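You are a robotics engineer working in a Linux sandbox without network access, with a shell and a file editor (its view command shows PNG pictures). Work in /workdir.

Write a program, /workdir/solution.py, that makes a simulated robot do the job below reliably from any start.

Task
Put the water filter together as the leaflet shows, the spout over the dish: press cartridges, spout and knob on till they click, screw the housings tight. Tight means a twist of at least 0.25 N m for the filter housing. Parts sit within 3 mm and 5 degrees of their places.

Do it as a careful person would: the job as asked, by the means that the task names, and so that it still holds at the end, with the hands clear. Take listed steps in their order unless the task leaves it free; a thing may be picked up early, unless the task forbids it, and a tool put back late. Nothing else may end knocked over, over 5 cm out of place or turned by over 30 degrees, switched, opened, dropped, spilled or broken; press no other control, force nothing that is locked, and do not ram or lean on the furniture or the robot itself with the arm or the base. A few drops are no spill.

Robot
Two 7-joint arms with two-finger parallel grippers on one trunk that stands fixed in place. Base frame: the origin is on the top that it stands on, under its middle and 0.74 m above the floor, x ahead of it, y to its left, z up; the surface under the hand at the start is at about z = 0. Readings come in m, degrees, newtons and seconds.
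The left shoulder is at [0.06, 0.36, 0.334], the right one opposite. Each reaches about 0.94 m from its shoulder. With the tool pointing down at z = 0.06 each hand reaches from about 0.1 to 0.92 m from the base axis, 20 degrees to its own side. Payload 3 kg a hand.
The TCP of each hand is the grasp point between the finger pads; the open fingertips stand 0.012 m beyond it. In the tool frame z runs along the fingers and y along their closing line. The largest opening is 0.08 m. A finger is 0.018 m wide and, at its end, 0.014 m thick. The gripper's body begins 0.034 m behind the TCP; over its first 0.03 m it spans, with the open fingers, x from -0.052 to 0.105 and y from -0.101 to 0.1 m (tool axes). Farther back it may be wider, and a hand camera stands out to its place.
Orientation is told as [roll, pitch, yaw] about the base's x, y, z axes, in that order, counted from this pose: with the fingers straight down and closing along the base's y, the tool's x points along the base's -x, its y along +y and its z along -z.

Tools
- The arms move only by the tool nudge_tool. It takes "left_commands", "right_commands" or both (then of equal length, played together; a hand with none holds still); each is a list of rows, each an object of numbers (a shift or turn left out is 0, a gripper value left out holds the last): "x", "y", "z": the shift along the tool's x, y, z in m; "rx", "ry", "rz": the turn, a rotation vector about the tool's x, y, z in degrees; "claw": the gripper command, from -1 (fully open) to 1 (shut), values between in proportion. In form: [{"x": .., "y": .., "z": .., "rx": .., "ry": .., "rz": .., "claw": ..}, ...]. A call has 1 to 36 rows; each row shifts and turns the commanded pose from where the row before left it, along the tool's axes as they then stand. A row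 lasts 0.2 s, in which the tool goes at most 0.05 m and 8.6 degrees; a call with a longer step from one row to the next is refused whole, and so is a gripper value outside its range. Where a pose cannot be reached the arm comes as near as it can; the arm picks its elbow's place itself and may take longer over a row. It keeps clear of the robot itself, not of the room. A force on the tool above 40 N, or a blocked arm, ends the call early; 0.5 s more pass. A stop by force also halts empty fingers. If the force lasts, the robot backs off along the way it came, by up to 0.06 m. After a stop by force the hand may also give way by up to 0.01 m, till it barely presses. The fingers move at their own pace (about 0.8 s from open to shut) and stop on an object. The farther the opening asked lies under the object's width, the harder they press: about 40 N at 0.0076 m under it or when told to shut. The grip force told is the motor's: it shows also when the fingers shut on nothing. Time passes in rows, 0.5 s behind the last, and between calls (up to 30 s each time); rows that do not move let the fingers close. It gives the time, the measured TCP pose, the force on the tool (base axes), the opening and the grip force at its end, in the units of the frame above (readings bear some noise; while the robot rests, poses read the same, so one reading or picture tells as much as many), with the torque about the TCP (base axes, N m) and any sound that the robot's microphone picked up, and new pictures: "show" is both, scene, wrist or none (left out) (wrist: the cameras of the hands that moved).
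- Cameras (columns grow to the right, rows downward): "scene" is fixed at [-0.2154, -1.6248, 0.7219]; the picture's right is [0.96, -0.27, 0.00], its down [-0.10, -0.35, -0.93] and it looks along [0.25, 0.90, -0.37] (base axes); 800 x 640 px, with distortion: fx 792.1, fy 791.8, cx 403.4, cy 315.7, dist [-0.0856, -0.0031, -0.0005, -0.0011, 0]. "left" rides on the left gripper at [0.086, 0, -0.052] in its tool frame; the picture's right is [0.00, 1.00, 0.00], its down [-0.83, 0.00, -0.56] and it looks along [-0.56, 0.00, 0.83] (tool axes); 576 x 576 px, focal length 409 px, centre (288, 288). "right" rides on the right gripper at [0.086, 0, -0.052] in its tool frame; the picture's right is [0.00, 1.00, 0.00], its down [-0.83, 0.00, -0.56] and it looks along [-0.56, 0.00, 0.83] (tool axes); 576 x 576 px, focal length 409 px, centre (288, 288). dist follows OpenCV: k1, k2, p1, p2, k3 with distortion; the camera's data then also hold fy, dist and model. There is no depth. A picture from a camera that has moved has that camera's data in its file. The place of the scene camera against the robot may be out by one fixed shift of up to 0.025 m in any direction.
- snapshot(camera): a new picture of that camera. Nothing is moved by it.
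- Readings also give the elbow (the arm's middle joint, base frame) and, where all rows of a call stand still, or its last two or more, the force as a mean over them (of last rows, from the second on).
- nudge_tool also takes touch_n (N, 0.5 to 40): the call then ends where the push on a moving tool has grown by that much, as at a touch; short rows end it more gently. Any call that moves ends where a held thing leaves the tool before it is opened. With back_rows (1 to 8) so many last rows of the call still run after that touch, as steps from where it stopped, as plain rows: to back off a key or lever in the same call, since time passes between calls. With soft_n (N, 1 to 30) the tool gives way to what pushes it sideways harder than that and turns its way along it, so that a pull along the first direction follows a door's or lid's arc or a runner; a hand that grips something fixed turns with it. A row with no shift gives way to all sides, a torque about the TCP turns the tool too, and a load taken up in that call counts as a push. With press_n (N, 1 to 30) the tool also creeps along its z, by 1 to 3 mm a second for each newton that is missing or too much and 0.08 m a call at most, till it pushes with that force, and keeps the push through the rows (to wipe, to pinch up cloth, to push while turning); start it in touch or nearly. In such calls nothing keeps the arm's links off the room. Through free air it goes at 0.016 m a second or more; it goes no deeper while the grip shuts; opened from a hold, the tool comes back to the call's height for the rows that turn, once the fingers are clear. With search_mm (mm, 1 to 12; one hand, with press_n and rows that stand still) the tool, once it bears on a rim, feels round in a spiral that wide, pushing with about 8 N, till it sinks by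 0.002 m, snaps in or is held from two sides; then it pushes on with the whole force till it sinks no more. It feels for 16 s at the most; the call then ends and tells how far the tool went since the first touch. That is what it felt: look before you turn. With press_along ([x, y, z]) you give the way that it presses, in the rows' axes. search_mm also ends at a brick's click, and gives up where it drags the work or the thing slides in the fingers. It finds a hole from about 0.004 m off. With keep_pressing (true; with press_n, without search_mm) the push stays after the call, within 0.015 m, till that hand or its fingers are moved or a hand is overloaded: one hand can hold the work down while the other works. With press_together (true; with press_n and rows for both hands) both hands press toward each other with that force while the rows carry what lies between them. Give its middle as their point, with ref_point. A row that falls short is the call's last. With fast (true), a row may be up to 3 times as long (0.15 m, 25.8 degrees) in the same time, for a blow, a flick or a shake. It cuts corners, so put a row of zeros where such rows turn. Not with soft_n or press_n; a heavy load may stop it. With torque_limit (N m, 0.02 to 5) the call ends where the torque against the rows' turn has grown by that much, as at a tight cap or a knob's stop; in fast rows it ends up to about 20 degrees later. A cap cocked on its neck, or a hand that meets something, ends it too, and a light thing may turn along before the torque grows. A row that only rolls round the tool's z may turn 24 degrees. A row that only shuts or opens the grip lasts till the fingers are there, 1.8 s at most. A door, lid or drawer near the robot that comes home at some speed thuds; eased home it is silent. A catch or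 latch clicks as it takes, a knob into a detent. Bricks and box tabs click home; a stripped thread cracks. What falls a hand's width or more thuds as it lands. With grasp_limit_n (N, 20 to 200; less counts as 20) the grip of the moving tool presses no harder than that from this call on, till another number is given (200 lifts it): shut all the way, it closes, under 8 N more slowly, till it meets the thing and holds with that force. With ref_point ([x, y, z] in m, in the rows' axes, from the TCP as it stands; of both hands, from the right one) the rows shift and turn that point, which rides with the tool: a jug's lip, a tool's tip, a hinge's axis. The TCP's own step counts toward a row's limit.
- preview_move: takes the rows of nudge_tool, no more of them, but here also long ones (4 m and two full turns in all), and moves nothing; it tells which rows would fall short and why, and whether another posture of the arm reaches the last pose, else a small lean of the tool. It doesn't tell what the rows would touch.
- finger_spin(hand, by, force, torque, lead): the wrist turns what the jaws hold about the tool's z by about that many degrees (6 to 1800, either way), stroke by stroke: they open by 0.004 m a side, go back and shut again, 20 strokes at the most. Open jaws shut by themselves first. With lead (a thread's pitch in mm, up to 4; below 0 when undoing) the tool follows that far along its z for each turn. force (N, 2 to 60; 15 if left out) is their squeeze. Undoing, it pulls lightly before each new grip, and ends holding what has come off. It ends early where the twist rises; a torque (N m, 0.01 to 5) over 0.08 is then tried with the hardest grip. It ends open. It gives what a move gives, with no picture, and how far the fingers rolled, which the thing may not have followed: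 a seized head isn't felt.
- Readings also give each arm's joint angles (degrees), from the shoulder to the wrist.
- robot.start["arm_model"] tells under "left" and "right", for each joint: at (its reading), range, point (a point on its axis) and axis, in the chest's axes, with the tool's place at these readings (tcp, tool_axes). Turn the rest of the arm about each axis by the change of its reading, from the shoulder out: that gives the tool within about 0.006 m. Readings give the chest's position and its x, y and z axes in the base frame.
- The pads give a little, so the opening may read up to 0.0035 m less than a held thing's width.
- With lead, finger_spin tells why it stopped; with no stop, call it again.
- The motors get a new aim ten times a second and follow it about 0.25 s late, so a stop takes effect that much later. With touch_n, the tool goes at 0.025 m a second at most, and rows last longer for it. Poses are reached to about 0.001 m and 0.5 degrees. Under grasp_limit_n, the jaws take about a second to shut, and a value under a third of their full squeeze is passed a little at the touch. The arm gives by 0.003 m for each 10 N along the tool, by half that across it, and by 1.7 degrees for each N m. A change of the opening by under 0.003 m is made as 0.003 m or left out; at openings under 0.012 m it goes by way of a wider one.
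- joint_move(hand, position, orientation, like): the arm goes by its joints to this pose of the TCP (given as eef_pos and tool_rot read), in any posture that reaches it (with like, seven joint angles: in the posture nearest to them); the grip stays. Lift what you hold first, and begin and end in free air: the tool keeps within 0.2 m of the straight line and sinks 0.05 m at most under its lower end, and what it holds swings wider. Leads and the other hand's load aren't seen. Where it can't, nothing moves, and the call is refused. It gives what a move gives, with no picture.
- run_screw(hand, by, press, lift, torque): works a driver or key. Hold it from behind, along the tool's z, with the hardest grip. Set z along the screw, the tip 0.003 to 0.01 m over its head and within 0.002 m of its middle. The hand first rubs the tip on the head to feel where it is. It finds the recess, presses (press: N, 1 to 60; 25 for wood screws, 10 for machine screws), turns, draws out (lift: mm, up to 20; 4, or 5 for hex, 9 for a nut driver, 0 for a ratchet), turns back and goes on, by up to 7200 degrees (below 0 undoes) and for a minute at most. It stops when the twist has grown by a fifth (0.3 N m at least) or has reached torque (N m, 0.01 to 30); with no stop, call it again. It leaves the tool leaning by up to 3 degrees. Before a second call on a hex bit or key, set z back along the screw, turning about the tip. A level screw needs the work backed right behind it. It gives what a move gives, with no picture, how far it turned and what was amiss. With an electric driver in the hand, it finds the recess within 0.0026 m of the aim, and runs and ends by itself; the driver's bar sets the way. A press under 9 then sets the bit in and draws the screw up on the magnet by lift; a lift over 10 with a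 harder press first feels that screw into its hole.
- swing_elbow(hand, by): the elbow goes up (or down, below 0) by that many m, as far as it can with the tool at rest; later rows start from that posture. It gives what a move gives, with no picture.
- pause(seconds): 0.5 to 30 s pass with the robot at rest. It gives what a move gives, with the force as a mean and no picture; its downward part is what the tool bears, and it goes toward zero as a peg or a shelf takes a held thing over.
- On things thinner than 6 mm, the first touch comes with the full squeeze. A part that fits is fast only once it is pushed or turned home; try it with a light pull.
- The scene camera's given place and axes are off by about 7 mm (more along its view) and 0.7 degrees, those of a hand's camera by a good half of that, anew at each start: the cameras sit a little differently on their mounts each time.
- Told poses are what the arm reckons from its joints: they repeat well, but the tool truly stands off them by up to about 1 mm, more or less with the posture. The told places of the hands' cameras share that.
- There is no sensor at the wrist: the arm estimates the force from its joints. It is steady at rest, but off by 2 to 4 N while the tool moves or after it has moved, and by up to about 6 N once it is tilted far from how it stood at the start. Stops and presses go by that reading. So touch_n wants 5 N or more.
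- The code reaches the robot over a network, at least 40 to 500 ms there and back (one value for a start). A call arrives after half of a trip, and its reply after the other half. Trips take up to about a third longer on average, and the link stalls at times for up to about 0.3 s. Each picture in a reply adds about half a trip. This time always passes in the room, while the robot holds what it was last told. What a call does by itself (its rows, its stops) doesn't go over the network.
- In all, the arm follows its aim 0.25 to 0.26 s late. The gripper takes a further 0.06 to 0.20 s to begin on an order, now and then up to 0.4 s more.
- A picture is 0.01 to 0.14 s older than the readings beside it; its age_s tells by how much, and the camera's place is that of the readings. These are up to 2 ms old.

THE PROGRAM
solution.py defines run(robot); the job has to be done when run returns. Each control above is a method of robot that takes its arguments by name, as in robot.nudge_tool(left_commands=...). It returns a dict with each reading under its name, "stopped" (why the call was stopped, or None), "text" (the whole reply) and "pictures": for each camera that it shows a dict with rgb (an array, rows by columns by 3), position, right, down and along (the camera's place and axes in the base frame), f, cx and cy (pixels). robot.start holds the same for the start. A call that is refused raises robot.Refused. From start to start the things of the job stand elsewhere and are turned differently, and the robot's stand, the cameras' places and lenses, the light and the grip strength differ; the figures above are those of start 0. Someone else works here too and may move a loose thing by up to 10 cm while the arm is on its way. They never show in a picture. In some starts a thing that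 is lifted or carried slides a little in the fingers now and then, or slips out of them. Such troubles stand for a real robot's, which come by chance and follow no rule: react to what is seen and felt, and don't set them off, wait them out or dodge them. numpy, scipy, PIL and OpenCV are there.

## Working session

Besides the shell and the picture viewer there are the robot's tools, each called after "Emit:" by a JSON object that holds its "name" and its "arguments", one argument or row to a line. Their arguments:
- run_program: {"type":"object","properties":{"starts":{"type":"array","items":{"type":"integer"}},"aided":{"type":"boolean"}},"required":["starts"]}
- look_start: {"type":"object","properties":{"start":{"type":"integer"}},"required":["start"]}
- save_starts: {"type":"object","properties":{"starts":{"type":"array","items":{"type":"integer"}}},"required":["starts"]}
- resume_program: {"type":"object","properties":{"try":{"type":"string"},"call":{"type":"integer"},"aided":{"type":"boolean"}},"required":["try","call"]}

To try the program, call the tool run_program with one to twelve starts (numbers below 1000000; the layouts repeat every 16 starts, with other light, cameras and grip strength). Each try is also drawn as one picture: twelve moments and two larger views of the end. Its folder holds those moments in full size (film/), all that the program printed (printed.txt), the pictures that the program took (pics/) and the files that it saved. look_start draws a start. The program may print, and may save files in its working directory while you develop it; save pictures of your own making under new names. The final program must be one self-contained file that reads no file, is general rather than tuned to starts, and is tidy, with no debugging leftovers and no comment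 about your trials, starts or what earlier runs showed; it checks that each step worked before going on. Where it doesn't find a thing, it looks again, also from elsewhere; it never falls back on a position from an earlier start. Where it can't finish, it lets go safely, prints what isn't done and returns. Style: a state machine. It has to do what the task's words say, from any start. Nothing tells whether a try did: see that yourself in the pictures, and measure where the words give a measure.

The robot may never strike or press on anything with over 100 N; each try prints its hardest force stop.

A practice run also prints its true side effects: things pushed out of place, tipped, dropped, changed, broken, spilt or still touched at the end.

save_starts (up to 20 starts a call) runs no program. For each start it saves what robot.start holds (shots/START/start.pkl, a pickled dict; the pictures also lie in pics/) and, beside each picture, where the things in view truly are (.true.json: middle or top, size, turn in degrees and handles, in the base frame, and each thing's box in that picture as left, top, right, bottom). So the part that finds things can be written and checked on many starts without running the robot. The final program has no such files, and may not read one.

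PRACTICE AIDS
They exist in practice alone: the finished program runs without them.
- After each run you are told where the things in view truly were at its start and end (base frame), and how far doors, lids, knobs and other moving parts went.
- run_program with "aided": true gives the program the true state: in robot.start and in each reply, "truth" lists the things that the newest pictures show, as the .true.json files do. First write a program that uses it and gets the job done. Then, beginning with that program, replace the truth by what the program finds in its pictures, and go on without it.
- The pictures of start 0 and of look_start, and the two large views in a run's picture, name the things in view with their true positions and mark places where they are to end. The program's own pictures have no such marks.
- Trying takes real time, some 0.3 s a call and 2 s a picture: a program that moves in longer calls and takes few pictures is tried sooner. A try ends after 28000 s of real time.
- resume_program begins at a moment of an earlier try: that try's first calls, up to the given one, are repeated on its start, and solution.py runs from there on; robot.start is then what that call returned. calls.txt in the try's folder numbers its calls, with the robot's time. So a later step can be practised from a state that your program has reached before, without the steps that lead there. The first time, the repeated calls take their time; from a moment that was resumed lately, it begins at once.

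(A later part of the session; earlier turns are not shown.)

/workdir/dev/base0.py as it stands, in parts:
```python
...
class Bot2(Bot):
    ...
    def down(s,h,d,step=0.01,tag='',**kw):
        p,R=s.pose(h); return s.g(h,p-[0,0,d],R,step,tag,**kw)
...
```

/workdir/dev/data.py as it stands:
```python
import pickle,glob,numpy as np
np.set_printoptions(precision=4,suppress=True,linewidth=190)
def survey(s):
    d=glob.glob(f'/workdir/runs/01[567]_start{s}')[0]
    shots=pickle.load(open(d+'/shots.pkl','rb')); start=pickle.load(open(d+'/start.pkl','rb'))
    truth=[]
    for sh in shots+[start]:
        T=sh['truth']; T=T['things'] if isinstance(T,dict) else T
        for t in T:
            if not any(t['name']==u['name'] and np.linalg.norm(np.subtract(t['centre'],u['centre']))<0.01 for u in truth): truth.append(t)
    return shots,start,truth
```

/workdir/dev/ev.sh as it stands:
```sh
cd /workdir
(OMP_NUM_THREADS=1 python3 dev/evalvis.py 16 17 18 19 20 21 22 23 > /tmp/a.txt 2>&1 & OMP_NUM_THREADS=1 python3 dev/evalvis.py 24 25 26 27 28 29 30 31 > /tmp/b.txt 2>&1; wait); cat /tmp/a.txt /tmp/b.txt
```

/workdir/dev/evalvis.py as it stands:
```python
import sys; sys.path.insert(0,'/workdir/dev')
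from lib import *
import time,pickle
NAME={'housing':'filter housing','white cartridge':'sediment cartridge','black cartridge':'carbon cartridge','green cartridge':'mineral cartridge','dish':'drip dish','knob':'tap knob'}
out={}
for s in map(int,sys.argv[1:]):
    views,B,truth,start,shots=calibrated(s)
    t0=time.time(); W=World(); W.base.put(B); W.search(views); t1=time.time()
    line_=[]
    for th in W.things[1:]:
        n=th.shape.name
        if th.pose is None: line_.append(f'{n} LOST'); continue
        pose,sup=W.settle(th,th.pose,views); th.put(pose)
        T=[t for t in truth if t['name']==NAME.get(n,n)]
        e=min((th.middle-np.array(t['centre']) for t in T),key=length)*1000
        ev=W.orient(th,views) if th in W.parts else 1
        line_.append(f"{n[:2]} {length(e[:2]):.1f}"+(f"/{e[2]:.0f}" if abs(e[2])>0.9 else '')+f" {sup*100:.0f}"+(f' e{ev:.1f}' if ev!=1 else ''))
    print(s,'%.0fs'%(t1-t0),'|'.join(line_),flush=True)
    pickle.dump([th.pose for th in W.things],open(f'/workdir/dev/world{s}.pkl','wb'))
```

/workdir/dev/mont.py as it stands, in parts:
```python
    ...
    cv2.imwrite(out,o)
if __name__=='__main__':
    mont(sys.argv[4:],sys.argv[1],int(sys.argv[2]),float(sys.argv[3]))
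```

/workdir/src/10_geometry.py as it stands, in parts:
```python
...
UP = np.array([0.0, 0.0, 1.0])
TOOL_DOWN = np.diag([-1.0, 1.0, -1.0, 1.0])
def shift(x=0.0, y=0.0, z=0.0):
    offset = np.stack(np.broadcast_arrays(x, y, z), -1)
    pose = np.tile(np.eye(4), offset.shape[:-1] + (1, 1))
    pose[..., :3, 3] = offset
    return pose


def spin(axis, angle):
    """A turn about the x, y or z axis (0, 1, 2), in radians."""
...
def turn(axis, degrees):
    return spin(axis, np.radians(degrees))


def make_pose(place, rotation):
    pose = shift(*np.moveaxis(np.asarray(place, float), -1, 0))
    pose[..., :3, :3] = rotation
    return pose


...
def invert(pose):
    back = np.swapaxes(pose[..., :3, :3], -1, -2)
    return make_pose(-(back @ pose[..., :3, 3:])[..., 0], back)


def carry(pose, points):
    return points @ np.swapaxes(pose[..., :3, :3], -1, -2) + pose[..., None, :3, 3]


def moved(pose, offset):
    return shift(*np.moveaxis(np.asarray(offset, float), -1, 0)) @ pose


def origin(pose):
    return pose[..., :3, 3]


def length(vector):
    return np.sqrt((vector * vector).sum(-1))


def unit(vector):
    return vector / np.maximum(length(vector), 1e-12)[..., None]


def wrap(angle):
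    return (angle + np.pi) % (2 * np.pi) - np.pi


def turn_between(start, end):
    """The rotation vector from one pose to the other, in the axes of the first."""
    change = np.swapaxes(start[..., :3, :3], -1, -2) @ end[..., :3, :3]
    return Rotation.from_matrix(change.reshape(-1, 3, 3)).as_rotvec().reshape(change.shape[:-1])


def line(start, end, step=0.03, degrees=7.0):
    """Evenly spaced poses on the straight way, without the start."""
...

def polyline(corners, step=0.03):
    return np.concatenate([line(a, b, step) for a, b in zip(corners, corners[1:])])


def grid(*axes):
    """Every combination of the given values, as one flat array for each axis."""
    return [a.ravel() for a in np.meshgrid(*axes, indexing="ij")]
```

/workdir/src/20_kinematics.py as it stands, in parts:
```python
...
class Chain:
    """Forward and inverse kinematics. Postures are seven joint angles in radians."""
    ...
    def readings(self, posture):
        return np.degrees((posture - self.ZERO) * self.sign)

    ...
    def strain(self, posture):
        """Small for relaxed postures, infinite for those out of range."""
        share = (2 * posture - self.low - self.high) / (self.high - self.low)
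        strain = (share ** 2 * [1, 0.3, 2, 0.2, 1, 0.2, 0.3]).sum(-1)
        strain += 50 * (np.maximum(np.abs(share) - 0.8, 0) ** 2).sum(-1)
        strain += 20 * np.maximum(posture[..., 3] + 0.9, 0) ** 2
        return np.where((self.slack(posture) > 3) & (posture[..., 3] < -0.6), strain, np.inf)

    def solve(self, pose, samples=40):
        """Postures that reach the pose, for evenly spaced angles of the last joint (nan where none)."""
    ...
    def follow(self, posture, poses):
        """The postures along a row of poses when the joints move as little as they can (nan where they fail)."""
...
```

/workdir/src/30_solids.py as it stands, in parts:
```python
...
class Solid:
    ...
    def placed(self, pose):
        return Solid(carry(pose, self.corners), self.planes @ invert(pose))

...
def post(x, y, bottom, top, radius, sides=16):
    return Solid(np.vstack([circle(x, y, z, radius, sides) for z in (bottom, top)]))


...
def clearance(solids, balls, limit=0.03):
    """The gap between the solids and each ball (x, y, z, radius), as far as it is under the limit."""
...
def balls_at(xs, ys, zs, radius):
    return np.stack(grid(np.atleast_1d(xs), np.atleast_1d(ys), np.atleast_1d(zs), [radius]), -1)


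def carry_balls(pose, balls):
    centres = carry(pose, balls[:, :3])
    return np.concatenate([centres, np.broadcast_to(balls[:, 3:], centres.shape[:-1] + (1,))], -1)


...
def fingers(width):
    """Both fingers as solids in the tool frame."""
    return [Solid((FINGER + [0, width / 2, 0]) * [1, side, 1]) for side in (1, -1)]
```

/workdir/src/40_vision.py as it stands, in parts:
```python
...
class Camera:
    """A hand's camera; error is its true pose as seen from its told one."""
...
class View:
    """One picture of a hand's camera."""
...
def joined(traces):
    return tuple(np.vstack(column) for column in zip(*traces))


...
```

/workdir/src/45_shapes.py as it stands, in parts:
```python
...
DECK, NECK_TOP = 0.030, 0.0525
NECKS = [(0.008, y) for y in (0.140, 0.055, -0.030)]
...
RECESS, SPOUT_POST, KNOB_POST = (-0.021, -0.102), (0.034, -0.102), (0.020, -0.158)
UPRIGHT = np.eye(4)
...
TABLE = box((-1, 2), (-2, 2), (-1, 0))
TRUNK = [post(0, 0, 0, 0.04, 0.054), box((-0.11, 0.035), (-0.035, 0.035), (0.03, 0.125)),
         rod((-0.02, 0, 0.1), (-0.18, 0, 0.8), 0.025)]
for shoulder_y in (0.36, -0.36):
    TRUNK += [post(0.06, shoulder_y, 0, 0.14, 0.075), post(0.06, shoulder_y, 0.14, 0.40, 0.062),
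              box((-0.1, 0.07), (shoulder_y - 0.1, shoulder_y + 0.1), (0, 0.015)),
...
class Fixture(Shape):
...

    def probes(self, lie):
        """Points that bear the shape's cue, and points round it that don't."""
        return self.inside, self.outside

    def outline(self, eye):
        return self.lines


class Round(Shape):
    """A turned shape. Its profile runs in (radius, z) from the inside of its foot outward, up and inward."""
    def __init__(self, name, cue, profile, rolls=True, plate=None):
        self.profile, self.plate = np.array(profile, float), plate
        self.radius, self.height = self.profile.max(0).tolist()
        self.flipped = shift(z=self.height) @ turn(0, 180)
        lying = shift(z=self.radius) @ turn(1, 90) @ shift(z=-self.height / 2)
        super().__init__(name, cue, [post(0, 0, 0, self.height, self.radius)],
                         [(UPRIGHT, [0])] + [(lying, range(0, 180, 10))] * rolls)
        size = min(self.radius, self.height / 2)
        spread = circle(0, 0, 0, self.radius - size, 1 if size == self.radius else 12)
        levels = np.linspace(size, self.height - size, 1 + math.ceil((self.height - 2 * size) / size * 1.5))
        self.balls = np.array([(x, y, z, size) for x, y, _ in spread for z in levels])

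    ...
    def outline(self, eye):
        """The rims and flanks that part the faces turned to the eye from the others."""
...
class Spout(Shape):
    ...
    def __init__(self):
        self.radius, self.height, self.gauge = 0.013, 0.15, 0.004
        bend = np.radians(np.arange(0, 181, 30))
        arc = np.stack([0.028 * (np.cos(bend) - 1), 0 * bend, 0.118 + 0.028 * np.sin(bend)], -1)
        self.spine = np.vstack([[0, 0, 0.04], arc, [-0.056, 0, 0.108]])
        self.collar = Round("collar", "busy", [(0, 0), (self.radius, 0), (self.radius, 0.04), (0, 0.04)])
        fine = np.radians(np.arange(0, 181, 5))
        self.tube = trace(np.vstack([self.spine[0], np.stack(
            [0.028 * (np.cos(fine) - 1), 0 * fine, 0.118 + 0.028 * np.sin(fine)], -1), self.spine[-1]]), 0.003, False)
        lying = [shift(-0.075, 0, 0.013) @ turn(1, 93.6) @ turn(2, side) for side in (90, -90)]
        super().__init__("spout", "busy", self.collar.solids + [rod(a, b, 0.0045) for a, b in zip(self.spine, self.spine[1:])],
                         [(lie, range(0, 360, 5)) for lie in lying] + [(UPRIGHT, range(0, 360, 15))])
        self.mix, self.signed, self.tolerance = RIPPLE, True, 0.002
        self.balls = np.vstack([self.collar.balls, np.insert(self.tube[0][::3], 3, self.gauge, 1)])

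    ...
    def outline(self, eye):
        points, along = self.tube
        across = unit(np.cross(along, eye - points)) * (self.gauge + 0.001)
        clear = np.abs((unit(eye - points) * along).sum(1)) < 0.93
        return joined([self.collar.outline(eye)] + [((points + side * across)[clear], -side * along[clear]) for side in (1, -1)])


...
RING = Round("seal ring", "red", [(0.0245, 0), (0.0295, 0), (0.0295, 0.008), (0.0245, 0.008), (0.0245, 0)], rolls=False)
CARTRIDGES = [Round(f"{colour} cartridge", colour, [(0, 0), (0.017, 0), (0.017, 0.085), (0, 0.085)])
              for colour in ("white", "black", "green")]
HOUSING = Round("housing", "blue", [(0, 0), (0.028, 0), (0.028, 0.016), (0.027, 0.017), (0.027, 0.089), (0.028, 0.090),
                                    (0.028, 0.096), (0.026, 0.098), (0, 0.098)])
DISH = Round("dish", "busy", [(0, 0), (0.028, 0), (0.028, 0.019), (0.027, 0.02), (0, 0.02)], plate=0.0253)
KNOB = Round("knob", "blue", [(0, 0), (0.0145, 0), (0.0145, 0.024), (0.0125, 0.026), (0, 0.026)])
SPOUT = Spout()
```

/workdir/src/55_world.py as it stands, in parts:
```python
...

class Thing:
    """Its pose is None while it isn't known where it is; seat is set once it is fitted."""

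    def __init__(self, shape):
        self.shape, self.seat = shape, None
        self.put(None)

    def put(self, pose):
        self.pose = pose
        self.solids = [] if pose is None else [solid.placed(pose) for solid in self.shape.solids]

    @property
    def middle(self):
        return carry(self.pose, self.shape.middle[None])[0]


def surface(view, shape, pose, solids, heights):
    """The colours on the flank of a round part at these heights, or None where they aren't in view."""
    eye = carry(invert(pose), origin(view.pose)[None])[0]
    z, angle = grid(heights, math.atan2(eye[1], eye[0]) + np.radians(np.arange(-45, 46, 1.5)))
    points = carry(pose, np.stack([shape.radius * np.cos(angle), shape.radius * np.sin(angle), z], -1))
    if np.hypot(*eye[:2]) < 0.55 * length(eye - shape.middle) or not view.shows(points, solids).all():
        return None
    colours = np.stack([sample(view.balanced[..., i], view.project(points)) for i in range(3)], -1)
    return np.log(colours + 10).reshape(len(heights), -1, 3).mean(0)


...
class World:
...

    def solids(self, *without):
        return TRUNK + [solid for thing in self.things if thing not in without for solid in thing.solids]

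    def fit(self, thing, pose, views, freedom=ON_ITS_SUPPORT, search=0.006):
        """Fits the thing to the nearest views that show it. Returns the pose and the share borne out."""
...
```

View /workdir/v/a.png

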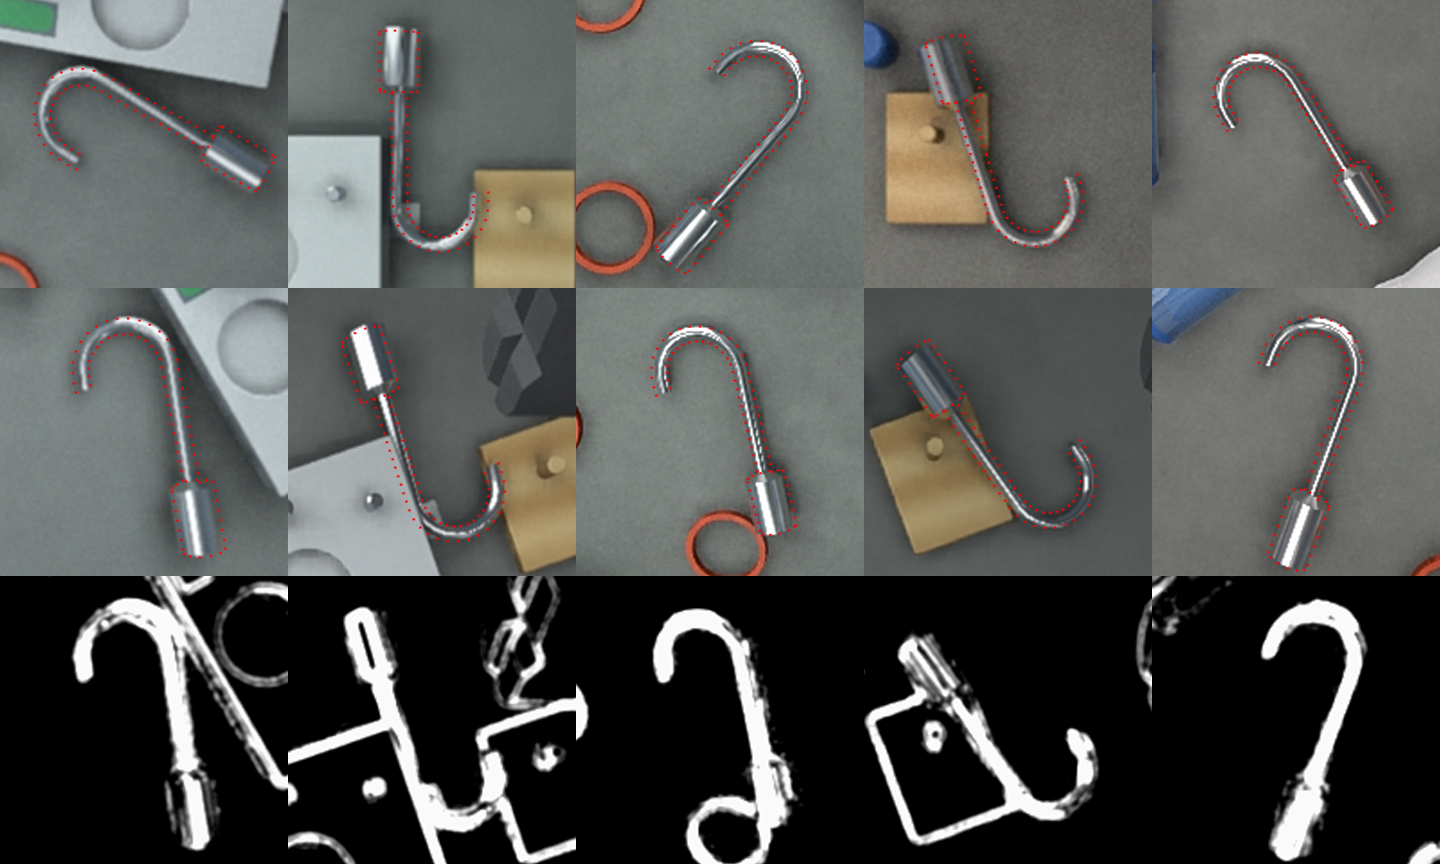

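```bash
cd /workdir; python3 - <<'E'
p='/workdir/src/45_shapes.py'; s=open(p).read()
s=s.replace("* (self.gauge + 0.001)\n        clear","* (self.gauge + 0.0018)\n        clear")
s=s.replace('''        fine = np.radians''','''        self.halo = Round("collar", "busy", [(0, -0.001), (0.0142, -0.001), (0.0142, 0.041), (0, 0.041)])
        fine = np.radians''')
s=s.replace("joined([self.collar.outline(eye)]","joined([self.halo.outline(eye)]")
open(p,'w').write(s)
p='/workdir/dev/evalvis.py'; s=open(p).read()
s=s.replace("    print(s,'%.0fs'","    line_=[l for l in line_ if not (l.startswith('se ') and float(l.split()[1].split('/')[0])<2.5 and '/' not in l)]\n    print(s,'%.0fs'")
open(p,'w').write(s)
E
bash dev/ev.sh 2>&1 | cut -c1-330
```

```text
16 8s le 1.1 80|sp 1.7 89|ho 1.2 94 e1.7|ho 2.0 96 e1.6|ho 1.2 99 e5.1|kn 1.1 84 e5.5|wh 2.0 87 e-2.3|bl 1.7 94 e5.1|gr 0.9 95 e1.7|di 1.5 64 e1.4|sp 0.7/1 61
17 7s le 1.7 76|sp 0.4 98|ho 0.9 86 e-2.9|ho 0.3 94 e3.2|ho 2.2 87 e-0.6|kn 0.5 84 e6.0|wh 0.7 96 e-1.2|bl 0.7 86 e2.1|gr 0.6 91 e-1.7|di 0.6 66 e2.7|sp 2.9/-3 64
18 8s le 2.8 53|sp 1.2 89|ho 0.4 90 e-4.2|ho 1.5 86 e-3.3|ho 1.4 75 e-0.6|kn 1.2 74 e3.0|wh 1.1 92 e-1.2|bl 1.3 68 e4.0|gr 1.1 81 e3.1|di 1.6 65 e4.2|sp 1.6 63
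19 8s le 1.7 54|sp 0.8 96|ho 2.8 90 e-3.3|ho 0.9 97 e5.1|ho 2.4 90 e-4.2|kn 1.2 82 e2.4|wh 1.6 99 e-1.0|bl 1.3 93 e-5.5|gr 0.5 93 e-3.3|di 0.5 57 e2.7|sp 2.5 70
20 7s le 1.7 79|sp 0.3 87|ho 1.0 94 e1.2|ho 1.3 98 e1.7|ho 0.9 89 e-3.9|kn 1.0 82 e6.3|wh 1.2 94 e1.4|bl 1.0 95 e4.1|gr 0.7 92 e-3.3|di 0.3 67 e3.3|sp 2.2 60
21 6s le 2.1 76|sp 1.0 95|ho 1.8 86 e-0.7|ho 1.7 98 e0.6|ho 2.3 84 e-1.7|kn 1.1 81 e4.0|wh 6.9 69 e1.0|bl 1.6 94 e-1.5|gr 0.9 79 e-1.2|di 1.5 64 e4.4|sp 1.6 71
22 8s le 1.5 82|sp 0.1 94|ho 1.7 92 e-3.4|ho 0.4/1 99 e3.4|ho 1.7 92 e-3.1|kn 0.5 80 e4.3|wh 0.7 97 e2.4|bl 0.4 98 e-3.3|gr 0.6 96 e3.2|di 0.4 66 e4.7|sp 2.0 73
23 9s le 2.7 81|sp 1.7 89|ho 0.7 96 e5.4|ho 1.1 96 e1.8|ho 1.8 86 e-4.9|kn 1.2 81 e6.0|wh 1.8 84 e-2.8|bl 2.2 91 e-2.2|gr 1.0 83 e-2.3|di 1.3 56 e1.9|sp 2.6/-6 54
24 8s le 0.9 59|sp 0.2 80|ho 0.2 93 e-5.7|ho 0.7 91 e-5.7|ho 0.6 99 e3.7|kn 0.3 84 e5.1|wh 0.3 90 e1.5|bl 0.5 81 e4.4|gr 0.8 93 e2.4|di 3.8/3 54 e2.4|sp 1.4 68
25 7s le 1.2 82|sp 0.2 98|ho 0.3 97 e6.3|ho 0.6 89 e-1.2|ho 0.3 94 e3.7|kn 0.6 78 e1.1|wh 0.3 96 e-2.7|bl 0.5 96 e-3.2|gr 0.9 92 e3.8|di 0.1 62 e3.5|sp 4.6/-6 63
26 7s le 1.8 65|sp 0.7 99|ho 1.1 91 e-5.0|ho 1.8 96 e-1.7|ho 1.4 91 e-2.8|kn 1.0 78 e3.5|wh 0.2 90 e-1.5|bl 0.7 95 e-3.3|gr 0.8 89 e-4.3|di 7.5/5 52 e5.7|sp 0.8 68
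27 7s le 1.3 82|sp 0.8 80|ho 0.9 100 e6.1|ho 0.8 99 e4.3|ho 0.6 97 e4.0|kn 0.8 80 e4.9|wh 0.6 91 e-1.3|bl 1.0 97 e-3.2|gr 0.7 96 e5.9|di 0.5 62 e3.7|sp 1.8 71
28 7s le 1.5 80|sp 1.0 91|ho 1.0 91 e1.7|ho 0.1 98 e3.8|ho 1.1 90 e-3.2|kn 0.8 91 e4.6|wh 1.0 98 e-2.2|bl 0.4 96 e-5.3|gr 0.6 94 e4.7|di 0.8 68 e3.4|sp 1.3/1 51
29 7s le 1.2 81|sp 0.7 90|ho 1.5 91 e-2.7|ho 1.0 87 e-4.2|ho 0.3 84 e-0.6|kn 0.4 81 e4.4|wh 0.9 94 e0.0|bl 0.6 91 e-1.2|gr 0.3 96 e-0.7|di 1.0 66 e4.3|sp 1.8/-5 67
30 8s le 1.4 76|sp 1.1 92|ho 0.9 96 e5.8|ho 0.8 89 e-3.5|ho 1.1 93 e-5.0|kn 0.9 86 e6.3|wh 0.8 89 e2.6|bl 0.6 94 e-4.5|gr 0.3 92 e3.1|di 1.0/2 58 e1.2|sp 1.4 71
31 8s le 2.0 72|sp 0.3 88|ho 0.3 100 e4.1|ho 1.2 91 e-1.6|ho 1.1 90 e-3.7|kn 0.5 81 e5.0|wh 0.5 90 e-2.5|bl 1.5/1 85 e-1.0|gr 0.8 92 e-4.9|di 0.9 51 e2.1|sp 2.4/1 66
```

```bash
cd /workdir
for r in 009 012 013 014; do echo == $r; sed -n '/^def run/,$p' runs/${r}_start2/solution.py | cut -c1-260; done; grep -h -E "snap'|snap\b" runs/0{08,09,13,14}_start2/printed.txt | cut -c1-420 | head -5; grep -h -A3 -E "finger_spin" runs/01[12]_start2/printed.txt runs/009_start2/printed.txt | cut -c1-600 | head -4
```

```text
== 009
def run(robot):
    b=Bot3(robot); B=np.array([0.41,0.0295,0]); h='left'; at=(0.47,0.50); U=np.array([0,0,1.]); th=np.radians(42)
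    p,R=b.pose(h)
    print(robot.preview_move(left_commands=[dict(z=-0.1)]))
    b.g(h,[0.5,0.33,0.25],R); b.g(h,[0.5,0.4,0.25],ypR(-30,0))
    n=hd(80); R=frame(n*np.cos(th)-U*np.sin(th),-U); p=np.array([*at,0.09])-n*0.011
    b.g(h,p+[0,0,0.05],R); b.g(h,p-[0,0,0.02],R,0.003,touch_n=6); b.snap(h)
    b.grip(h,0.08); p,R=b.pose(h); b.g(h,p-R[:,2]*0.08,R); b.g(h,p-R[:,2]*0.08+[0,0,0.06],R)
    t=B+[0.008,0.14,0]
    R=ypR(0,0); b.jm(h,[*at,0.19],R); b.snap(h); b.g(h,[*at,0.092],R); b.grip(h,0); b.grip(h,0.075); R=ypR(90,0); b.g(h,[*at,0.092],R); b.grip(h,0); b.snap(h); b.g(h,[*at,0.235],R)
    b.g(h,t+[0,0,0.235],R); b.snap(h); b.g(h,t+[0,0,0.16],R,0.015); b.snap(h); b.g(h,t+[0,0,0.12],R,0.002,touch_n=6); b.snap(h)
    b.call(h,'finger_spin',hand=h,by=1000,force=15,torque=0.35,lead=3); print(b.last['text']); b.snap(h)
    b.save()
== 012
def run(robot):
    b=Bot3(robot); h='left'; B=np.array([0.41,0.030,0]); U=np.array([0,0,1.])
    R=ypR(-90,0); c=np.array([0.227,-0.223,0])
    b.grip(h,0.075); b.jm(h,[0.35,0.0,0.25],R); b.g(h,c+[0,0.0,0.1],R); b.g(h,c+[0,0,0.021],R); b.grip(h,0); b.snap(h); b.g(h,c+[0,0,0.12],R)
    t=B+[-0.021,-0.102,0]; b.g(h,t+[0,0,0.12],R); b.g(h,t+[0,0,0.058],R); b.g(h,t+[0,0,0.035],R,0.002,touch_n=6); b.snap(h); b.grip(h,0.066); b.g(h,t+[0,0,0.25],R); b.snap(h)
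    b.jm(h,[0.35,0.55,0.40],ypR(0,0)); h='right'
    a=hd(113.9); p=np.array([0.4152,-0.4578,0])+a*0.09+U*0.0145; th=np.radians(10)
    R=frame(-U*np.cos(th)-a*np.sin(th),a)
    b.grip(h,0.03); b.g(h,[0.42,-0.3,0.25],ypR(0,0)); b.g(h,p+[0,0,0.12],R); b.g(h,p+[0,0,0.03],R); b.snap(h); b.g(h,p,R,0.005,touch_n=6); b.grip(h,0); b.snap(h); b.g(h,p+[0,0,0.2],R); b.snap(h)
    th-=np.radians(3.6); p=np.array([0.56,-0.42,0.09])
    for ny in (90,110,130,-90,-110):
        n=hd(ny); R=frame(n*np.cos(th)-U*np.sin(th),U); q=b.K[h].best(p,R); print(ny,None if q is None else b.K[h].reading(q).round())
        if q is not None and b.jm(h,p+[0,0,0.1],R): break
    else: return
    b.snap(h); b.g(h,p+[0,0,0.01],R); b.g(h,p-[0,0,0.01],R,0.002,touch_n=6); b.snap(h); b.grip(h,0.013); b.snap(h); b.grip(h,0.04); p,R=b.pose(h); b.g(h,p-R[:,2]*0.06,R); b.snap(h); b.g(h,p-R[:,2]*0.06+[0,0,0.16],R)
    b.jlook(h,[0.56,-0.42,0.07],0.29,0,0); b.jlook(h,[0.56,-0.42,0.07],0.29,90,0)
    b.save()
== 013
def run(robot):
    b=Bot3(robot); h='right'; B=np.array([0.41,0.030,0]); U=np.array([0,0,1.])
    b.last=robot.pause(seconds=0.5)
    T=[t for t in robot.snapshot(camera='scene')['truth']]
    T=T['things'] if isinstance(T,dict) else T
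    print(T)
    R=ypR(5,0); p=np.array([0.5595,-0.418,0.125])+hd(185)*0.002
    b.grip(h,0.03); b.g(h,p+[0,0,0.12],R); b.g(h,p+[0,0,0.04],R); b.snap(h); b.g(h,p,R,0.01,touch_n=6); b.snap(h); b.grip(h,0); b.snap(h); b.g(h,p+[0,0,0.13],R); b.snap(h)
    R=ypR(0,0); t=B+[0.034-0.002,-0.102,0.125]
    b.g(h,t+[0,0,0.12],R); b.g(h,t+[0,0,0.06],R); b.snap(h); b.g(h,t+[0,0,0.025],R,0.002,touch_n=6); b.snap(h)
    for f in (10,15,20,25,30):
        b.cmd=None; r=b.n(h,[{}]*6,'press %d'%f,press_n=f)
        if 'snap' in r['text']: break
    b.snap(h); b.snap('scene')
    b.save()
== 014
def run(robot):
    b=Bot3(robot); h='right'; B=np.array([0.41,0.030,0]); U=np.array([0,0,1.])
    b.last=robot.pause(seconds=0.5)
    b.grip(h,0.03); p,R=b.pose(h); b.g(h,p+[0,0,0.08],R); b.snap(h)
    R=ypR(-60,0); p=np.array([0.594,-0.237,0.017])
    b.g(h,[0.52,-0.3,0.3],R); b.g(h,[0.594,-0.3,0.25],R)
    R=ypR(90,0)@Rot.from_euler('y',0,degrees=True).as_matrix()
    R=frame([0,np.sin(np.radians(20)),-np.cos(np.radians(20))],[0,-1,0])
    b.grip(h,0.045); b.jm(h,p-R[:,2]*0.12,R); b.g(h,p-R[:,2]*0.05,R); b.snap(h); b.g(h,p,R,0.01,touch_n=6); b.grip(h,0); b.snap(h); b.g(h,p+[0,-0.03,0.1],R); b.snap(h)
    t=B+[0.020,-0.158,0.047]
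    b.g(h,t+[0,-0.05,0.07],R); b.g(h,t+[0,0,0.025],R); b.snap(h); b.g(h,t-[0,0,0.003],R,0.002,touch_n=6); b.snap(h)
    al=[float(x) for x in R.T@-U]
    for f in (10,15,20,25,30):
        b.cmd=None; r=b.n(h,[{}]*6,'press %d'%f,press_n=f,press_along=al)
        if 'snap' in r['text']: break
    b.snap(h); b.grip(h,0.045); p,R=b.pose(h); b.g(h,p-R[:,2]*0.08,R); b.snap(h); b.g(h,[0.35,-0.3,0.35],R)
    b.jlook(h,[0.62,0.04,0.1],0.25,0,-70); b.jlook(h,[0.43,-0.1,0.05],0.25,-60,0)
    b.save()
   press 30 t 132.1 p [0.4199, 0.1699, 0.1045] [0.1, -0.4, 0.0] w 0.0335 gf 35.9 F [-5.9, 4.9, 29.7] T [0.12, 0.02, -0.06] ['heard: snap']
    b.jm(h,p+[0,0,0.1],R); b.snap(h); b.g(h,p+[0,0,0.008],R); b.g(h,p-[0,0,0.005],R,0.002,touch_n=6); b.snap(h)
   press 25 t 437.8 p [0.4427, -0.0718, 0.1553] [0.3, -0.1, 0.1] w 0.0083 gf 36.0 F [-10.7, -7.3, 30.2] T [0.09, -0.17, -0.21] ['heard: snap']
   press 25 t 481.3 p [0.43, -0.1288, 0.0472] [0.0, -20.2, 90.1] w 0.0284 gf 35.9 F [-10.5, -0.6, 24.8] T [-0.15, -0.05, -0.19] ['heard: snap']
   finger_spin t 263.7 p [0.4182, 0.1697, 0.1289] [0.0, -0.1, -45.5] w 0.0698 gf 0.1 F [-0.8, -1.2, 0.9] T [0.0, -0.16, -0.03] ['fingers rolled: 895.0', 'strokes: 7', 'stopped: the twist at the wrist rose to the torque asked for']
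clock: 263.7
left_eef_pos: [0.4182, 0.1697, 0.1289]
left_tool_rot: [0.0, -0.1, -45.5]
```

```bash
cd /workdir; cat > src/60_arm.py <<'E'
# ---------------------------------------------------------------------------
# One arm: its body, its readings and its moves.
# ---------------------------------------------------------------------------
class Halt(Exception):
    """A move didn't go as planned; the text tells how."""


PALM = np.vstack([
    balls_at((-0.012, 0.012), np.linspace(-0.095, 0.095, 11), -0.042, 0.011),
    balls_at(0, np.linspace(-0.08, 0.08, 5), -0.075, 0.031), balls_at(0, (-0.065, 0.065), -0.128, 0.034),
    [(-0.04, 0, -0.064, 0.022), (0.094, 0, -0.064, 0.026), (0.06, 0, -0.08, 0.015)],
    balls_at(0, 0, (-0.13, -0.17, -0.21, -0.25), 0.05)])
FINGER_BALLS = np.vstack([
    balls_at((-0.008, 0.008), (0.001, 0.013), 0.011, 0.001), balls_at((-0.004, 0.004), (0.005, 0.009), 0.006, 0.005),
    [(0, 0.007, -0.003, 0.009), (0, 0.01, -0.014, 0.01), (0, 0.014, -0.026, 0.013)]])
LINK_BALLS = {
    2: np.array([(0, 0, -0.1, 0.065), (0.0825, 0.055, 0, 0.065)]),
    3: np.array([(0, 0, 0.05, 0.065), (-0.0825, 0.09, 0, 0.065)]),
    4: np.array([(0, 0, -0.23, 0.065), (0, 0.05, -0.16, 0.05), (0, 0.08, -0.08, 0.04), (0, 0.07, 0, 0.055)]),
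    5: np.array([(0, 0, 0, 0.058), (0.05, 0.01, 0, 0.055)])}


def hand_balls(width):
    finger = FINGER_BALLS + [0, width / 2, 0, 0]
    return np.vstack([finger, finger * [1, -1, 1, 1], PALM])


class Arm:
    def __init__(self, robot, hand):
        self.robot, self.hand, self.side = robot, hand, 1 if hand == "left" else -1
        self.chain = Chain(robot.start["arm_model"][hand], np.array(robot.start["chest position"]))
        self.camera = Camera()
        self.park = shift(0.25, 0.72 * self.side, 0.46) @ turn(2, 50 * self.side) @ TOOL_DOWN
        self.read(robot.start)

    def read(self, reply):
        rotation = Rotation.from_euler("xyz", reply[f"{self.hand}_tool_rot"], degrees=True).as_matrix()
        self.pose = make_pose(reply[f"{self.hand}_eef_pos"], rotation) @ TOOL_DOWN
        self.posture = self.chain.posture(np.array(reply[f"{self.hand}_joint angles"]))
        self.width = reply[f"{self.hand}_width"]
        return reply

    def link_balls(self, postures):
        frames = self.chain.frames(postures)
        return np.concatenate([carry_balls(frames[..., i, :, :], balls) for i, balls in LINK_BALLS.items()], -2)

    def rows(self, poses):
        steps = invert(np.concatenate([self.pose[None], poses[:-1]])) @ poses
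        numbers = np.hstack([origin(steps), np.degrees(turn_between(np.eye(4), steps))])
        return [dict(zip(("x", "y", "z", "rx", "ry", "rz"), row)) for row in numbers.tolist()]

    def nudge(self, rows, **options):
        return self.read(self.robot.nudge_tool(**{f"{self.hand}_commands": rows}, **options))

    def in_reach(self, poses):
        """Asks the robot whether the arm can follow the poses without meeting its own body."""
        marks = np.unique(np.linspace(0, len(poses) - 1, 24).round().astype(int))
        reply = self.robot.preview_move(**{f"{self.hand}_commands": self.rows(poses[marks])})
        return "every row is in reach" in reply["text"]

    def travel(self, poses):
        rows = self.rows(poses) + [{}, {}]
        for first in range(0, len(rows), 36):
            reply = self.nudge(rows[first:first + 36])
            if reply["stopped"]:
                raise Halt(reply["stopped"])
        if length(origin(self.pose) - origin(poses[-1])) > 0.012 or length(turn_between(self.pose, poses[-1])) > 0.06:
            raise Halt("the arm fell short")

    def go(self, pose, step=0.03):
        self.travel(line(self.pose, pose, step))

    def rise(self, height):
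        self.go(moved(self.pose, height * UP))

    def hop(self, pose, posture):
        """Changes to another posture, high above the table."""
        angles = Rotation.from_matrix((pose @ TOOL_DOWN)[:3, :3]).as_euler("xyz", degrees=True)
        reply = self.read(self.robot.joint_move(hand=self.hand, position=origin(pose).tolist(), orientation=angles.tolist(),
                                                like=self.chain.readings(posture).tolist()))
        if reply["stopped"]:
            raise Halt(reply["stopped"])

    def feel(self, pose, step=0.01, force=7):
        """Moves to the pose or until the hand meets something. Returns how far it fell short."""
        step = max(step, length(origin(pose) - origin(self.pose)) / 30)
        self.nudge(self.rows(line(self.pose, pose, step)), touch_n=force)
        return float(length(origin(pose) - origin(self.pose)))

    def press(self, force, **options):
        """Presses straight down. Returns the robot's report."""
        return self.nudge([{}] * 8, press_n=force, press_along=(-UP @ self.pose[:3, :3]).tolist(), **options)["text"]

    def grip(self, width):
        self.nudge([{"claw": float(np.clip(1 - width / 0.04, -1, 1))}, {}])

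    def look(self):
        picture = self.robot.snapshot(camera=self.hand)["pictures"][self.hand]
        return View(picture, self.camera, self.pose, self.width)
E
cat > src/62_routes.py <<'E'
# ---------------------------------------------------------------------------
# Routes: up, round the shoulder and down again, as low as is safe.
# ---------------------------------------------------------------------------
LEVELS = (0.0, 0.16, 0.24, 0.33, 0.43)


@dataclass
class Route:
    """Legs are rows of poses. A posture between two legs is taken by a move of the joints."""
    legs: list
    posture: np.ndarray
    cost: float
    hop: np.ndarray = None


def raised(pose, level):
    return moved(pose, max(0.0, level - pose[2, 3]) * UP)


def heading_and_lean(pose):
    rotation = Rotation.from_matrix((pose @ TOOL_DOWN)[:3, :3])
    heading = 2 * math.atan2(*rotation.as_quat()[2:])
    return heading, (Rotation.from_rotvec(-heading * UP) * rotation).as_rotvec()


def arc(start, end, centre, swing, count):
    """Poses that go round the centre while the tool's heading changes by the swing."""
    share = np.linspace(0, 1, count + 1)[1:]
    first, last = (complex(*(origin(pose) - centre)[:2]) for pose in (start, end))
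    flat = (abs(first) + share * (abs(last) - abs(first))) * np.exp(1j * (np.angle(first) + share * np.angle(last / first)))
    (heading, lean), (_, last_lean) = heading_and_lean(start), heading_and_lean(end)
    leans = make_pose(np.zeros((count, 3)), Rotation.from_rotvec(lean + share[:, None] * (last_lean - lean)).as_matrix())
    return (shift(centre[0] + flat.real, centre[1] + flat.imag, start[2, 3] + share * (end[2, 3] - start[2, 3]))
            @ spin(2, heading + share * swing) @ leans @ TOOL_DOWN)


def straight(start, end, count):
    return moved(start, np.linspace(0, 1, count + 1)[1:, None] * (origin(end) - origin(start)))


def thinned(start, poses):
    """As few of the poses as the longest rows allow."""
    kept = [start]
    for pose, following in zip(poses, poses[1:]):
        if length(origin(following) - origin(kept[-1])) > 0.046 or length(turn_between(kept[-1], following)) > 0.14:
            kept.append(pose)
    return polyline(kept + [poses[-1]], 0.047, 8.2)


def follow_clear(arm, posture, paths, balls, solids, margins):
    """Follows each path from the posture. Returns the last postures and whether the arm stays clear and in range."""
    postures = arm.chain.follow(np.broadcast_to(posture, paths.shape[:-3] + (7,)), paths)
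    slack = arm.chain.slack(postures).min(-1)
    good = (slack > min(3.0, arm.chain.slack(np.asarray(posture)).min() - 1)) & (postures[..., 3].max(-1) < -0.5)
    if good.any():
        body = np.concatenate([carry_balls(paths[good], balls), arm.link_balls(postures[good])], -2)
        good[good] = (clearance(solids, body).min(-1) > margins).all(-1)
    return postures[..., -1, :], good


def find_route(arm, start, posture, entry, end, balls, solids):
    """A way from the start to the entry from which the arm can go on straight to the end, or None."""
    swing = wrap(heading_and_lean(entry)[0] - heading_and_lean(start)[0])
    first_gap = clearance(solids, np.vstack([carry_balls(start, balls), arm.link_balls(posture)])).min()
    lowest = min(start[2, 3], entry[2, 3])
    levels = [level for level in LEVELS if level == 0 or level > lowest]
    for swing in (swing, swing - math.copysign(2 * np.pi, swing)):
        count = 3 + math.ceil(max(abs(swing) / 0.12, length(origin(entry) - origin(start)) / 0.025,
                                  length(turn_between(start, entry)) / 0.1))
        paths = np.stack([np.concatenate([
            straight(start, raised(start, level), 7),
            arc(raised(start, level), raised(entry, level), arm.chain.shoulder, swing, count),
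            straight(raised(entry, level), entry, 7), straight(entry, end, 3)]) for level in levels])
        margins = np.repeat([min(first_gap, 0) - 0.002, 0.012, 0, -1], [7, count, 7, 3])
        postures, good = follow_clear(arm, posture, paths, balls, solids, margins)
        costs = np.where(good, arm.chain.strain(postures) + 2 * np.array(levels) + 0.15 * abs(swing), np.inf)
        best = costs.argmin()
        if np.isfinite(costs[best]):
            corners = [start, *paths[best, [6, 6 + count]]]
            legs = [thinned(corner, leg) for corner, leg in zip(corners, np.split(paths[best, :-3], [7, 7 + count]))]
            return Route([np.concatenate(legs)], postures[best], costs[best])
    return None


def find_hop(arm, start, posture, entry, end, balls, solids):
    """A way that takes the best posture for the end high above the table, or None."""
    leaving, coming = raised(start, LEVELS[-1]), raised(entry, LEVELS[-1])
    first_gap = clearance(solids, np.vstack([carry_balls(start, balls), arm.link_balls(posture)])).min()
    if not follow_clear(arm, posture, straight(start, leaving, 10)[None], balls, solids, min(first_gap, 0) - 0.002)[1][0]:
        return None
    postures = arm.chain.solve(end)
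    strains = arm.chain.strain(postures)
    best = np.argsort(strains)[:min(8, np.isfinite(strains).sum())]
    if not len(best):
        return None
    back = np.concatenate([straight(end, entry, 3), straight(entry, coming, 10)])
    tops, good = follow_clear(arm, postures[best], np.stack([back] * len(best)), balls, solids, np.repeat([-1, 0], [3, 10]))
    if not good.any():
        return None
    i = good.argmax()
    return Route([line(start, leaving, 0.045), line(coming, entry, 0.045)], postures[best[i]], strains[best[i]] + 2.0, tops[i])
E
python3 - <<'E'
p='/workdir/src/10_geometry.py'; s=open(p).read()
s=s.replace('''def polyline(corners, step=0.03):
    return np.concatenate([line(a, b, step) for a, b in zip(corners, corners[1:])])''','''def polyline(corners, step=0.03, degrees=7.0):
    return np.concatenate([line(a, b, step, degrees) for a, b in zip(corners, corners[1:])])''')
open(p,'w').write(s)
p='/workdir/src/45_shapes.py'; s=open(p).read()
s=s.replace("post(0.06, shoulder_y, 0.14, 0.40, 0.062),","post(0.06, shoulder_y, 0.14, 0.22, 0.062),\n              post(0.06, shoulder_y, 0.22, 0.40, 0.1),")
s=s.replace("1 if size == self.radius else 12)","1 if size == self.radius else 24)")
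s=s.replace('''        lying = shift(z=self.radius) @ turn(1, 90) @ shift(z=-self.height / 2)
''','''        self.lying = shift(z=self.radius) @ turn(1, 90) @ shift(z=-self.height / 2)
''').replace("[(lying, range(0, 180, 10))] * rolls","[(self.lying, range(0, 180, 10))] * rolls")
open(p,'w').write(s)
E
cat > src/64_grips.py <<'E'
# ---------------------------------------------------------------------------
# The ways to hold each part.
# ---------------------------------------------------------------------------
@dataclass(eq=False)
class Grip:
    """The tool's pose in the part's frame and the width it holds; fits tells that the part can be fitted so."""
    tool: np.ndarray
    width: float
    cost: float
    fits: bool = False

    @property
    def openings(self):
        return min(self.width + 0.022, 0.08), self.width + 0.009


def both_ways(place, tilt, width, cost, fits=False, azimuth=0):
    """Two grips at a place, the hand leaning by the tilt toward -x, with the camera toward the foot or away from it."""
    tool = turn(2, azimuth) @ shift(*place) @ turn(1, -tilt) @ TOOL_DOWN
    return [Grip(tool, width, cost, fits), Grip(tool @ turn(2, 180), width, cost + 0.3 * (tilt > 40), fits)]


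def side_grips(shape, heights, tilts, width, lift=0.002, cost=0.0, azimuth=0):
    """Grips across a lying part that leave the palm clear of it; the first height and tilt are the best."""
    grips = [grip for i, z in enumerate(heights) for tilt in tilts for grip in both_ways(
        (-lift, 0, z), tilt, width, cost + 0.15 * i + abs(tilt - tilts[0]) / 120, azimuth=azimuth)]
    return [grip for grip in grips if clearance(shape.solids, carry_balls(grip.tool, PALM)).min() > -0.002]


def grips_for(shape):
    if shape is RING:
        return [grip for tilt in (0, 12, -12)
                for grip in both_ways((0, 0.0265, 0.016 + abs(tilt) / 8000), tilt, 0.005, abs(tilt) / 10, True)]
    if shape is SPOUT:
        grips = both_ways((-0.002, 0, 0.125), 0, 0.008, 0, True)
        for azimuth in (90, -90):
            grips += side_grips(shape, [0.02], (90, 110, 70), 0.026, 0.003, 1.0, azimuth)
            for lift in (0.002, 0.0075, 0.0095):
                grips += side_grips(shape, (0.09, 0.105, 0.072, 0.054), (80, 70, 90), 0.008, lift, 40 * lift, azimuth)
        return grips
    width, top = 2 * shape.radius, shape.height
    if shape in (DISH, KNOB):
        low = 0.0215 if shape is DISH else 0.017
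        grips = [grip for tilt in (0, 10, 20, 32) for grip in both_ways((0, 0, low + tilt / 8000), tilt, width, tilt / 30, True)]
        return grips + side_grips(shape, [top / 2], (90, 70, 110, 45, 135), width, 0.003, 1.0) + [
            Grip(shape.flipped @ grip.tool, width, grip.cost + 1) for grip in grips]
    if shape is HOUSING:
        grips = both_ways((0, 0, top - 0.006), 0, width - 0.001, 0, True)[:1]
    else:
        grips = (both_ways((0, 0, top - 0.0335), 0, width, 0, True)[:1] + both_ways((0, 0, top - 0.018), 0, width, 1.5, True)[:1]
                 + both_ways((0, 0, top - 0.018), 20, width, 2, True))
    heights = (top - 0.016, top - 0.03, top / 2, 0.03, 0.016)
    return grips + side_grips(shape, heights, (48, 60, 75, 90, 105, 120, 132), width)


GRIPS = {shape: grips_for(shape) for shape in [RING, HOUSING, DISH, SPOUT, KNOB] + CARTRIDGES}
E
cat > src/66_planning.py <<'E'
# ---------------------------------------------------------------------------
# Planning what to move next, with which hand and where to.
# ---------------------------------------------------------------------------
APPROACH = 0.06
HEADINGS = turn(2, np.arange(0, 360, 15))


@dataclass
class Target:
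    """The poses at which a part may be let go, their costs, and from how far above it is lowered."""
    places: np.ndarray
    costs: np.ndarray
    hover: float
    seat: Seat = None


@dataclass
class Transfer:
    arm: Arm
    part: Thing
    pose: np.ndarray
    grip: Grip
    opening: float
    target: Target
    route: Route


@dataclass
class Push:
    arm: Arm
    part: Thing
    start: np.ndarray
    offset: np.ndarray
    route: Route


def upright(pose):
    return pose[2, 2] > 0.8


def release_width(grip):
    return grip.width + 0.01


def backed(tool, distance):
    return tool @ shift(z=-distance)


def tightness(balls, tools, solids, offsets):
    """A cost for how closely the hand passes the solids at these poses, and shifted from them; infinite on contact."""
    costs = np.zeros(len(tools))
    for offset in offsets:
        live = np.flatnonzero(np.isfinite(costs))
        gaps = clearance(solids, carry_balls(offset(tools[live]), balls), 0.015)
        costs[live] += np.where(gaps.min(-1, initial=1) > 0.0003, 0.04 * ((1 - gaps / 0.015) ** 2).sum(-1), np.inf)
    return costs


def from_above(top):
    return [lambda tools, rise=rise: moved(tools, rise * UP) for rise in (0, 0.012, top / 2, top)]


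def backing_off():
    return [lambda tools, distance=distance: backed(tools, distance) for distance in (0, 0.02, 0.05)]


def arm_costs(arm, tools, costs, solids, most=100):
    """Adds the strain of the best clear posture to the lowest costs; the others become infinite."""
    reach = length((origin(tools) - arm.chain.shoulder)[:, :2])
    costs = np.where((reach > 0.24) & (reach < 0.88), costs, np.inf)
    best = np.argsort(costs + 4 * np.maximum(np.abs(reach - 0.52) - 0.15, 0))[:min(most, np.isfinite(costs).sum())]
    total = np.full(len(tools), np.inf)
    if len(best):
        postures = arm.chain.solve(tools[best], 30)
        strains = arm.chain.strain(postures)
        easiest = np.argsort(strains, 1)[:, :4]
        postures = np.nan_to_num(np.take_along_axis(postures, easiest[..., None], 1))
        clear = clearance(solids, arm.link_balls(postures)).min(-1) > 0
        total[best] = costs[best] + np.where(clear, np.take_along_axis(strains, easiest, 1), np.inf).min(1)
    return total


def cheapest(costs, count):
    return np.argsort(costs)[:min(count, np.isfinite(costs).sum())]


class Planner:
    def __init__(self, world, arms):
        self.world, self.arms = world, arms
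        self.failures = []

    def solids(self, *without):
        return self.world.solids(*without) + self.world.bounds()

    def note_failure(self, arm, tool):
        self.failures.append((arm, tool))

    def bad_luck(self, arm, tools):
        """A cost for poses like those that have gone wrong."""
        costs = np.zeros(len(tools))
        for failed_arm, failed in self.failures:
            if failed_arm is arm:
                costs += 2 * ((length(origin(tools) - origin(failed)) < 0.02) & (length(turn_between(failed, tools)) < 0.4))
        return np.where(costs > 5, np.inf, costs)

    def route(self, arm, entry, end, balls, solids, start=None, posture=None, loaded=False):
        start, posture = (arm.pose, arm.posture) if start is None else (start, posture)
        best = find_route(arm, start, posture, entry, end, balls, solids)
        if best is None or not loaded and best.cost > 3:
            hop = find_hop(arm, start, posture, entry, end, balls, solids)
            if hop is not None and (best is None or hop.cost < best.cost):
                hop.cost += 3 * loaded
                return hop
        return best

    # Where a part may go.

    def spots(self, part, room, solids):
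        """Free places on the table, spread out, the handiest first."""
        middle = origin(self.world.base.pose)
        points = np.stack(grid(np.arange(0.17, 0.62, 0.02), middle[1] + np.arange(-0.42, 0.53, 0.02), [0.015]), -1)
        solids = [solid for solid in solids if solid is not TABLE] + self.world.ghosts(None)
        gaps = clearance(solids, np.insert(points, 3, 0, 1), 0.16)
        reach = np.min([np.abs(length((points - arm.chain.shoulder)[:, :2]) - 0.52) for arm in self.arms], 0)
        costs = 2 * length(points - part.middle) + length(points - middle) + 25 * np.maximum(room + 0.04 - gaps, 0)
        costs = np.where((gaps > room) & (reach < 0.16), costs, np.inf)
        chosen = []
        while len(chosen) < 8 and np.isfinite(costs).any():
            i = costs.argmin()
            chosen.append((points[i] * [1, 1, 0], costs[i]))
            costs[length(points - points[i]) < 0.1] = np.inf
        return chosen

    def on_table(self, part, lies, room, solids):
        """The target of setting the part down in the open, lying in one of these ways (pose, cost)."""
        spots = self.spots(part, room, solids)
        places = [moved(HEADINGS @ lie, spot) for spot, _ in spots for lie, _ in lies]
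        costs = [cost + extra for _, cost in spots for _, extra in lies]
        return Target(np.reshape(places, (-1, 4, 4)), np.repeat(costs, len(HEADINGS)), 0.035)

    def at_seat(self, seat):
        pose = moved(self.world.seat_pose(seat), seat.let_go * UP)
        places = pose[None] if seat.shape is SPOUT else pose @ HEADINGS
        return Target(places, np.zeros(len(places)), seat.hover, seat)

    # How to hold it at both ends.

    def picks(self, part, grips, solids):
        """The grips that the hand has room for, as arrays: grip's index, part's pose, tool's pose, opening, cost."""
        poses = part.pose[None] if part.shape is SPOUT else respun(part.pose) @ HEADINGS
        lifted = carry_balls(moved(part.pose, np.arange(0.006, 0.06, 0.006)[:, None] * UP), part.shape.balls)
        free = clearance(solids, lifted).min() > -0.005
        rows = []
        for i, grip in enumerate(grips):
            tools = poses @ grip.tool
            usable = (tools[:, 2, 2] < 0.05) & free
            for extra, opening in zip((0, 0.6), grip.openings):
                live = np.flatnonzero(usable)
                costs = tightness(hand_balls(opening), tools[live], solids, from_above(APPROACH)) if len(live) else []
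                rows += [(i, poses[k], tools[k], opening, grip.cost + extra + cost + 3 * abs(tools[k, 2, 1]))
                         for k, cost in zip(live, costs) if np.isfinite(cost)]
                usable[live[np.isfinite(costs)]] = False
        return [np.array(column) for column in zip(*rows)]

    def placings(self, arm, part, hold, grip, target, solids):
        """The cost of each of the target's places for a part that is held so (the tool's pose in its frame)."""
        tools = target.places @ hold
        costs = target.costs + self.bad_luck(arm, tools) + np.where(tools[:, 2, 2] < 0.1, 0, np.inf)
        for width, offsets in ((grip.width, from_above(target.hover)), (release_width(grip), backing_off())):
            live = np.isfinite(costs)
            costs[live] += tightness(hand_balls(width), tools[live], solids, offsets)
        if target.seat and part.shape is HOUSING:
            costs += tightness(hand_balls(grip.width + 0.008), tools, solids, from_above(0.02)).max()
        return arm_costs(arm, tools, costs, solids)

    def carry_route(self, arm, part, hold, grip, target, costs, solids, start=None, posture=None):
        """The best place for the held part and the route there, or None."""
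        tools = target.places @ hold
        balls = np.vstack([hand_balls(grip.width), carry_balls(invert(hold), part.shape.balls)])
        now = arm.pose if start is None else start
        costs = costs + 0.3 * length(turn_between(now, tools))
        found = []
        for i in cheapest(costs, 10):
            route = self.route(arm, moved(tools[i], target.hover * UP), tools[i], balls, solids, start, posture, True)
            if route is not None:
                found.append((costs[i] + route.cost, target.places[i], route))
                if len(found) > 2 or found[-1][0] < 2 * costs[i] + 1:
                    break
        return min(found, key=lambda entry: entry[0])[1:] if found else None

    def transfer(self, part, target, without, routed=True):
        """The best way to bring the part to the target, or None. Unless routed, tells only whether there is room."""
        solids = self.solids(part, *without)
        grips = [grip for grip in GRIPS[part.shape] if grip.fits or not target.seat]
        picks = self.picks(part, grips, solids)
        if not picks or not len(target.places):
            return None
        indices, poses, tools, openings, costs = picks
        placing, options = {}, []
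        for arm in self.arms:
            idle = length(origin(arm.pose) - origin(arm.park)) < 0.05
            fetching = costs + self.bad_luck(arm, tools) + 0.4 * idle + 0.1 * length(turn_between(arm.pose, tools))
            fetching = arm_costs(arm, tools, fetching, solids, 250)
            usable = 0
            for i in dict.fromkeys(indices[cheapest(fetching, len(fetching))]):
                placing[arm, i] = self.placings(arm, part, grips[i].tool, grips[i], target, solids)
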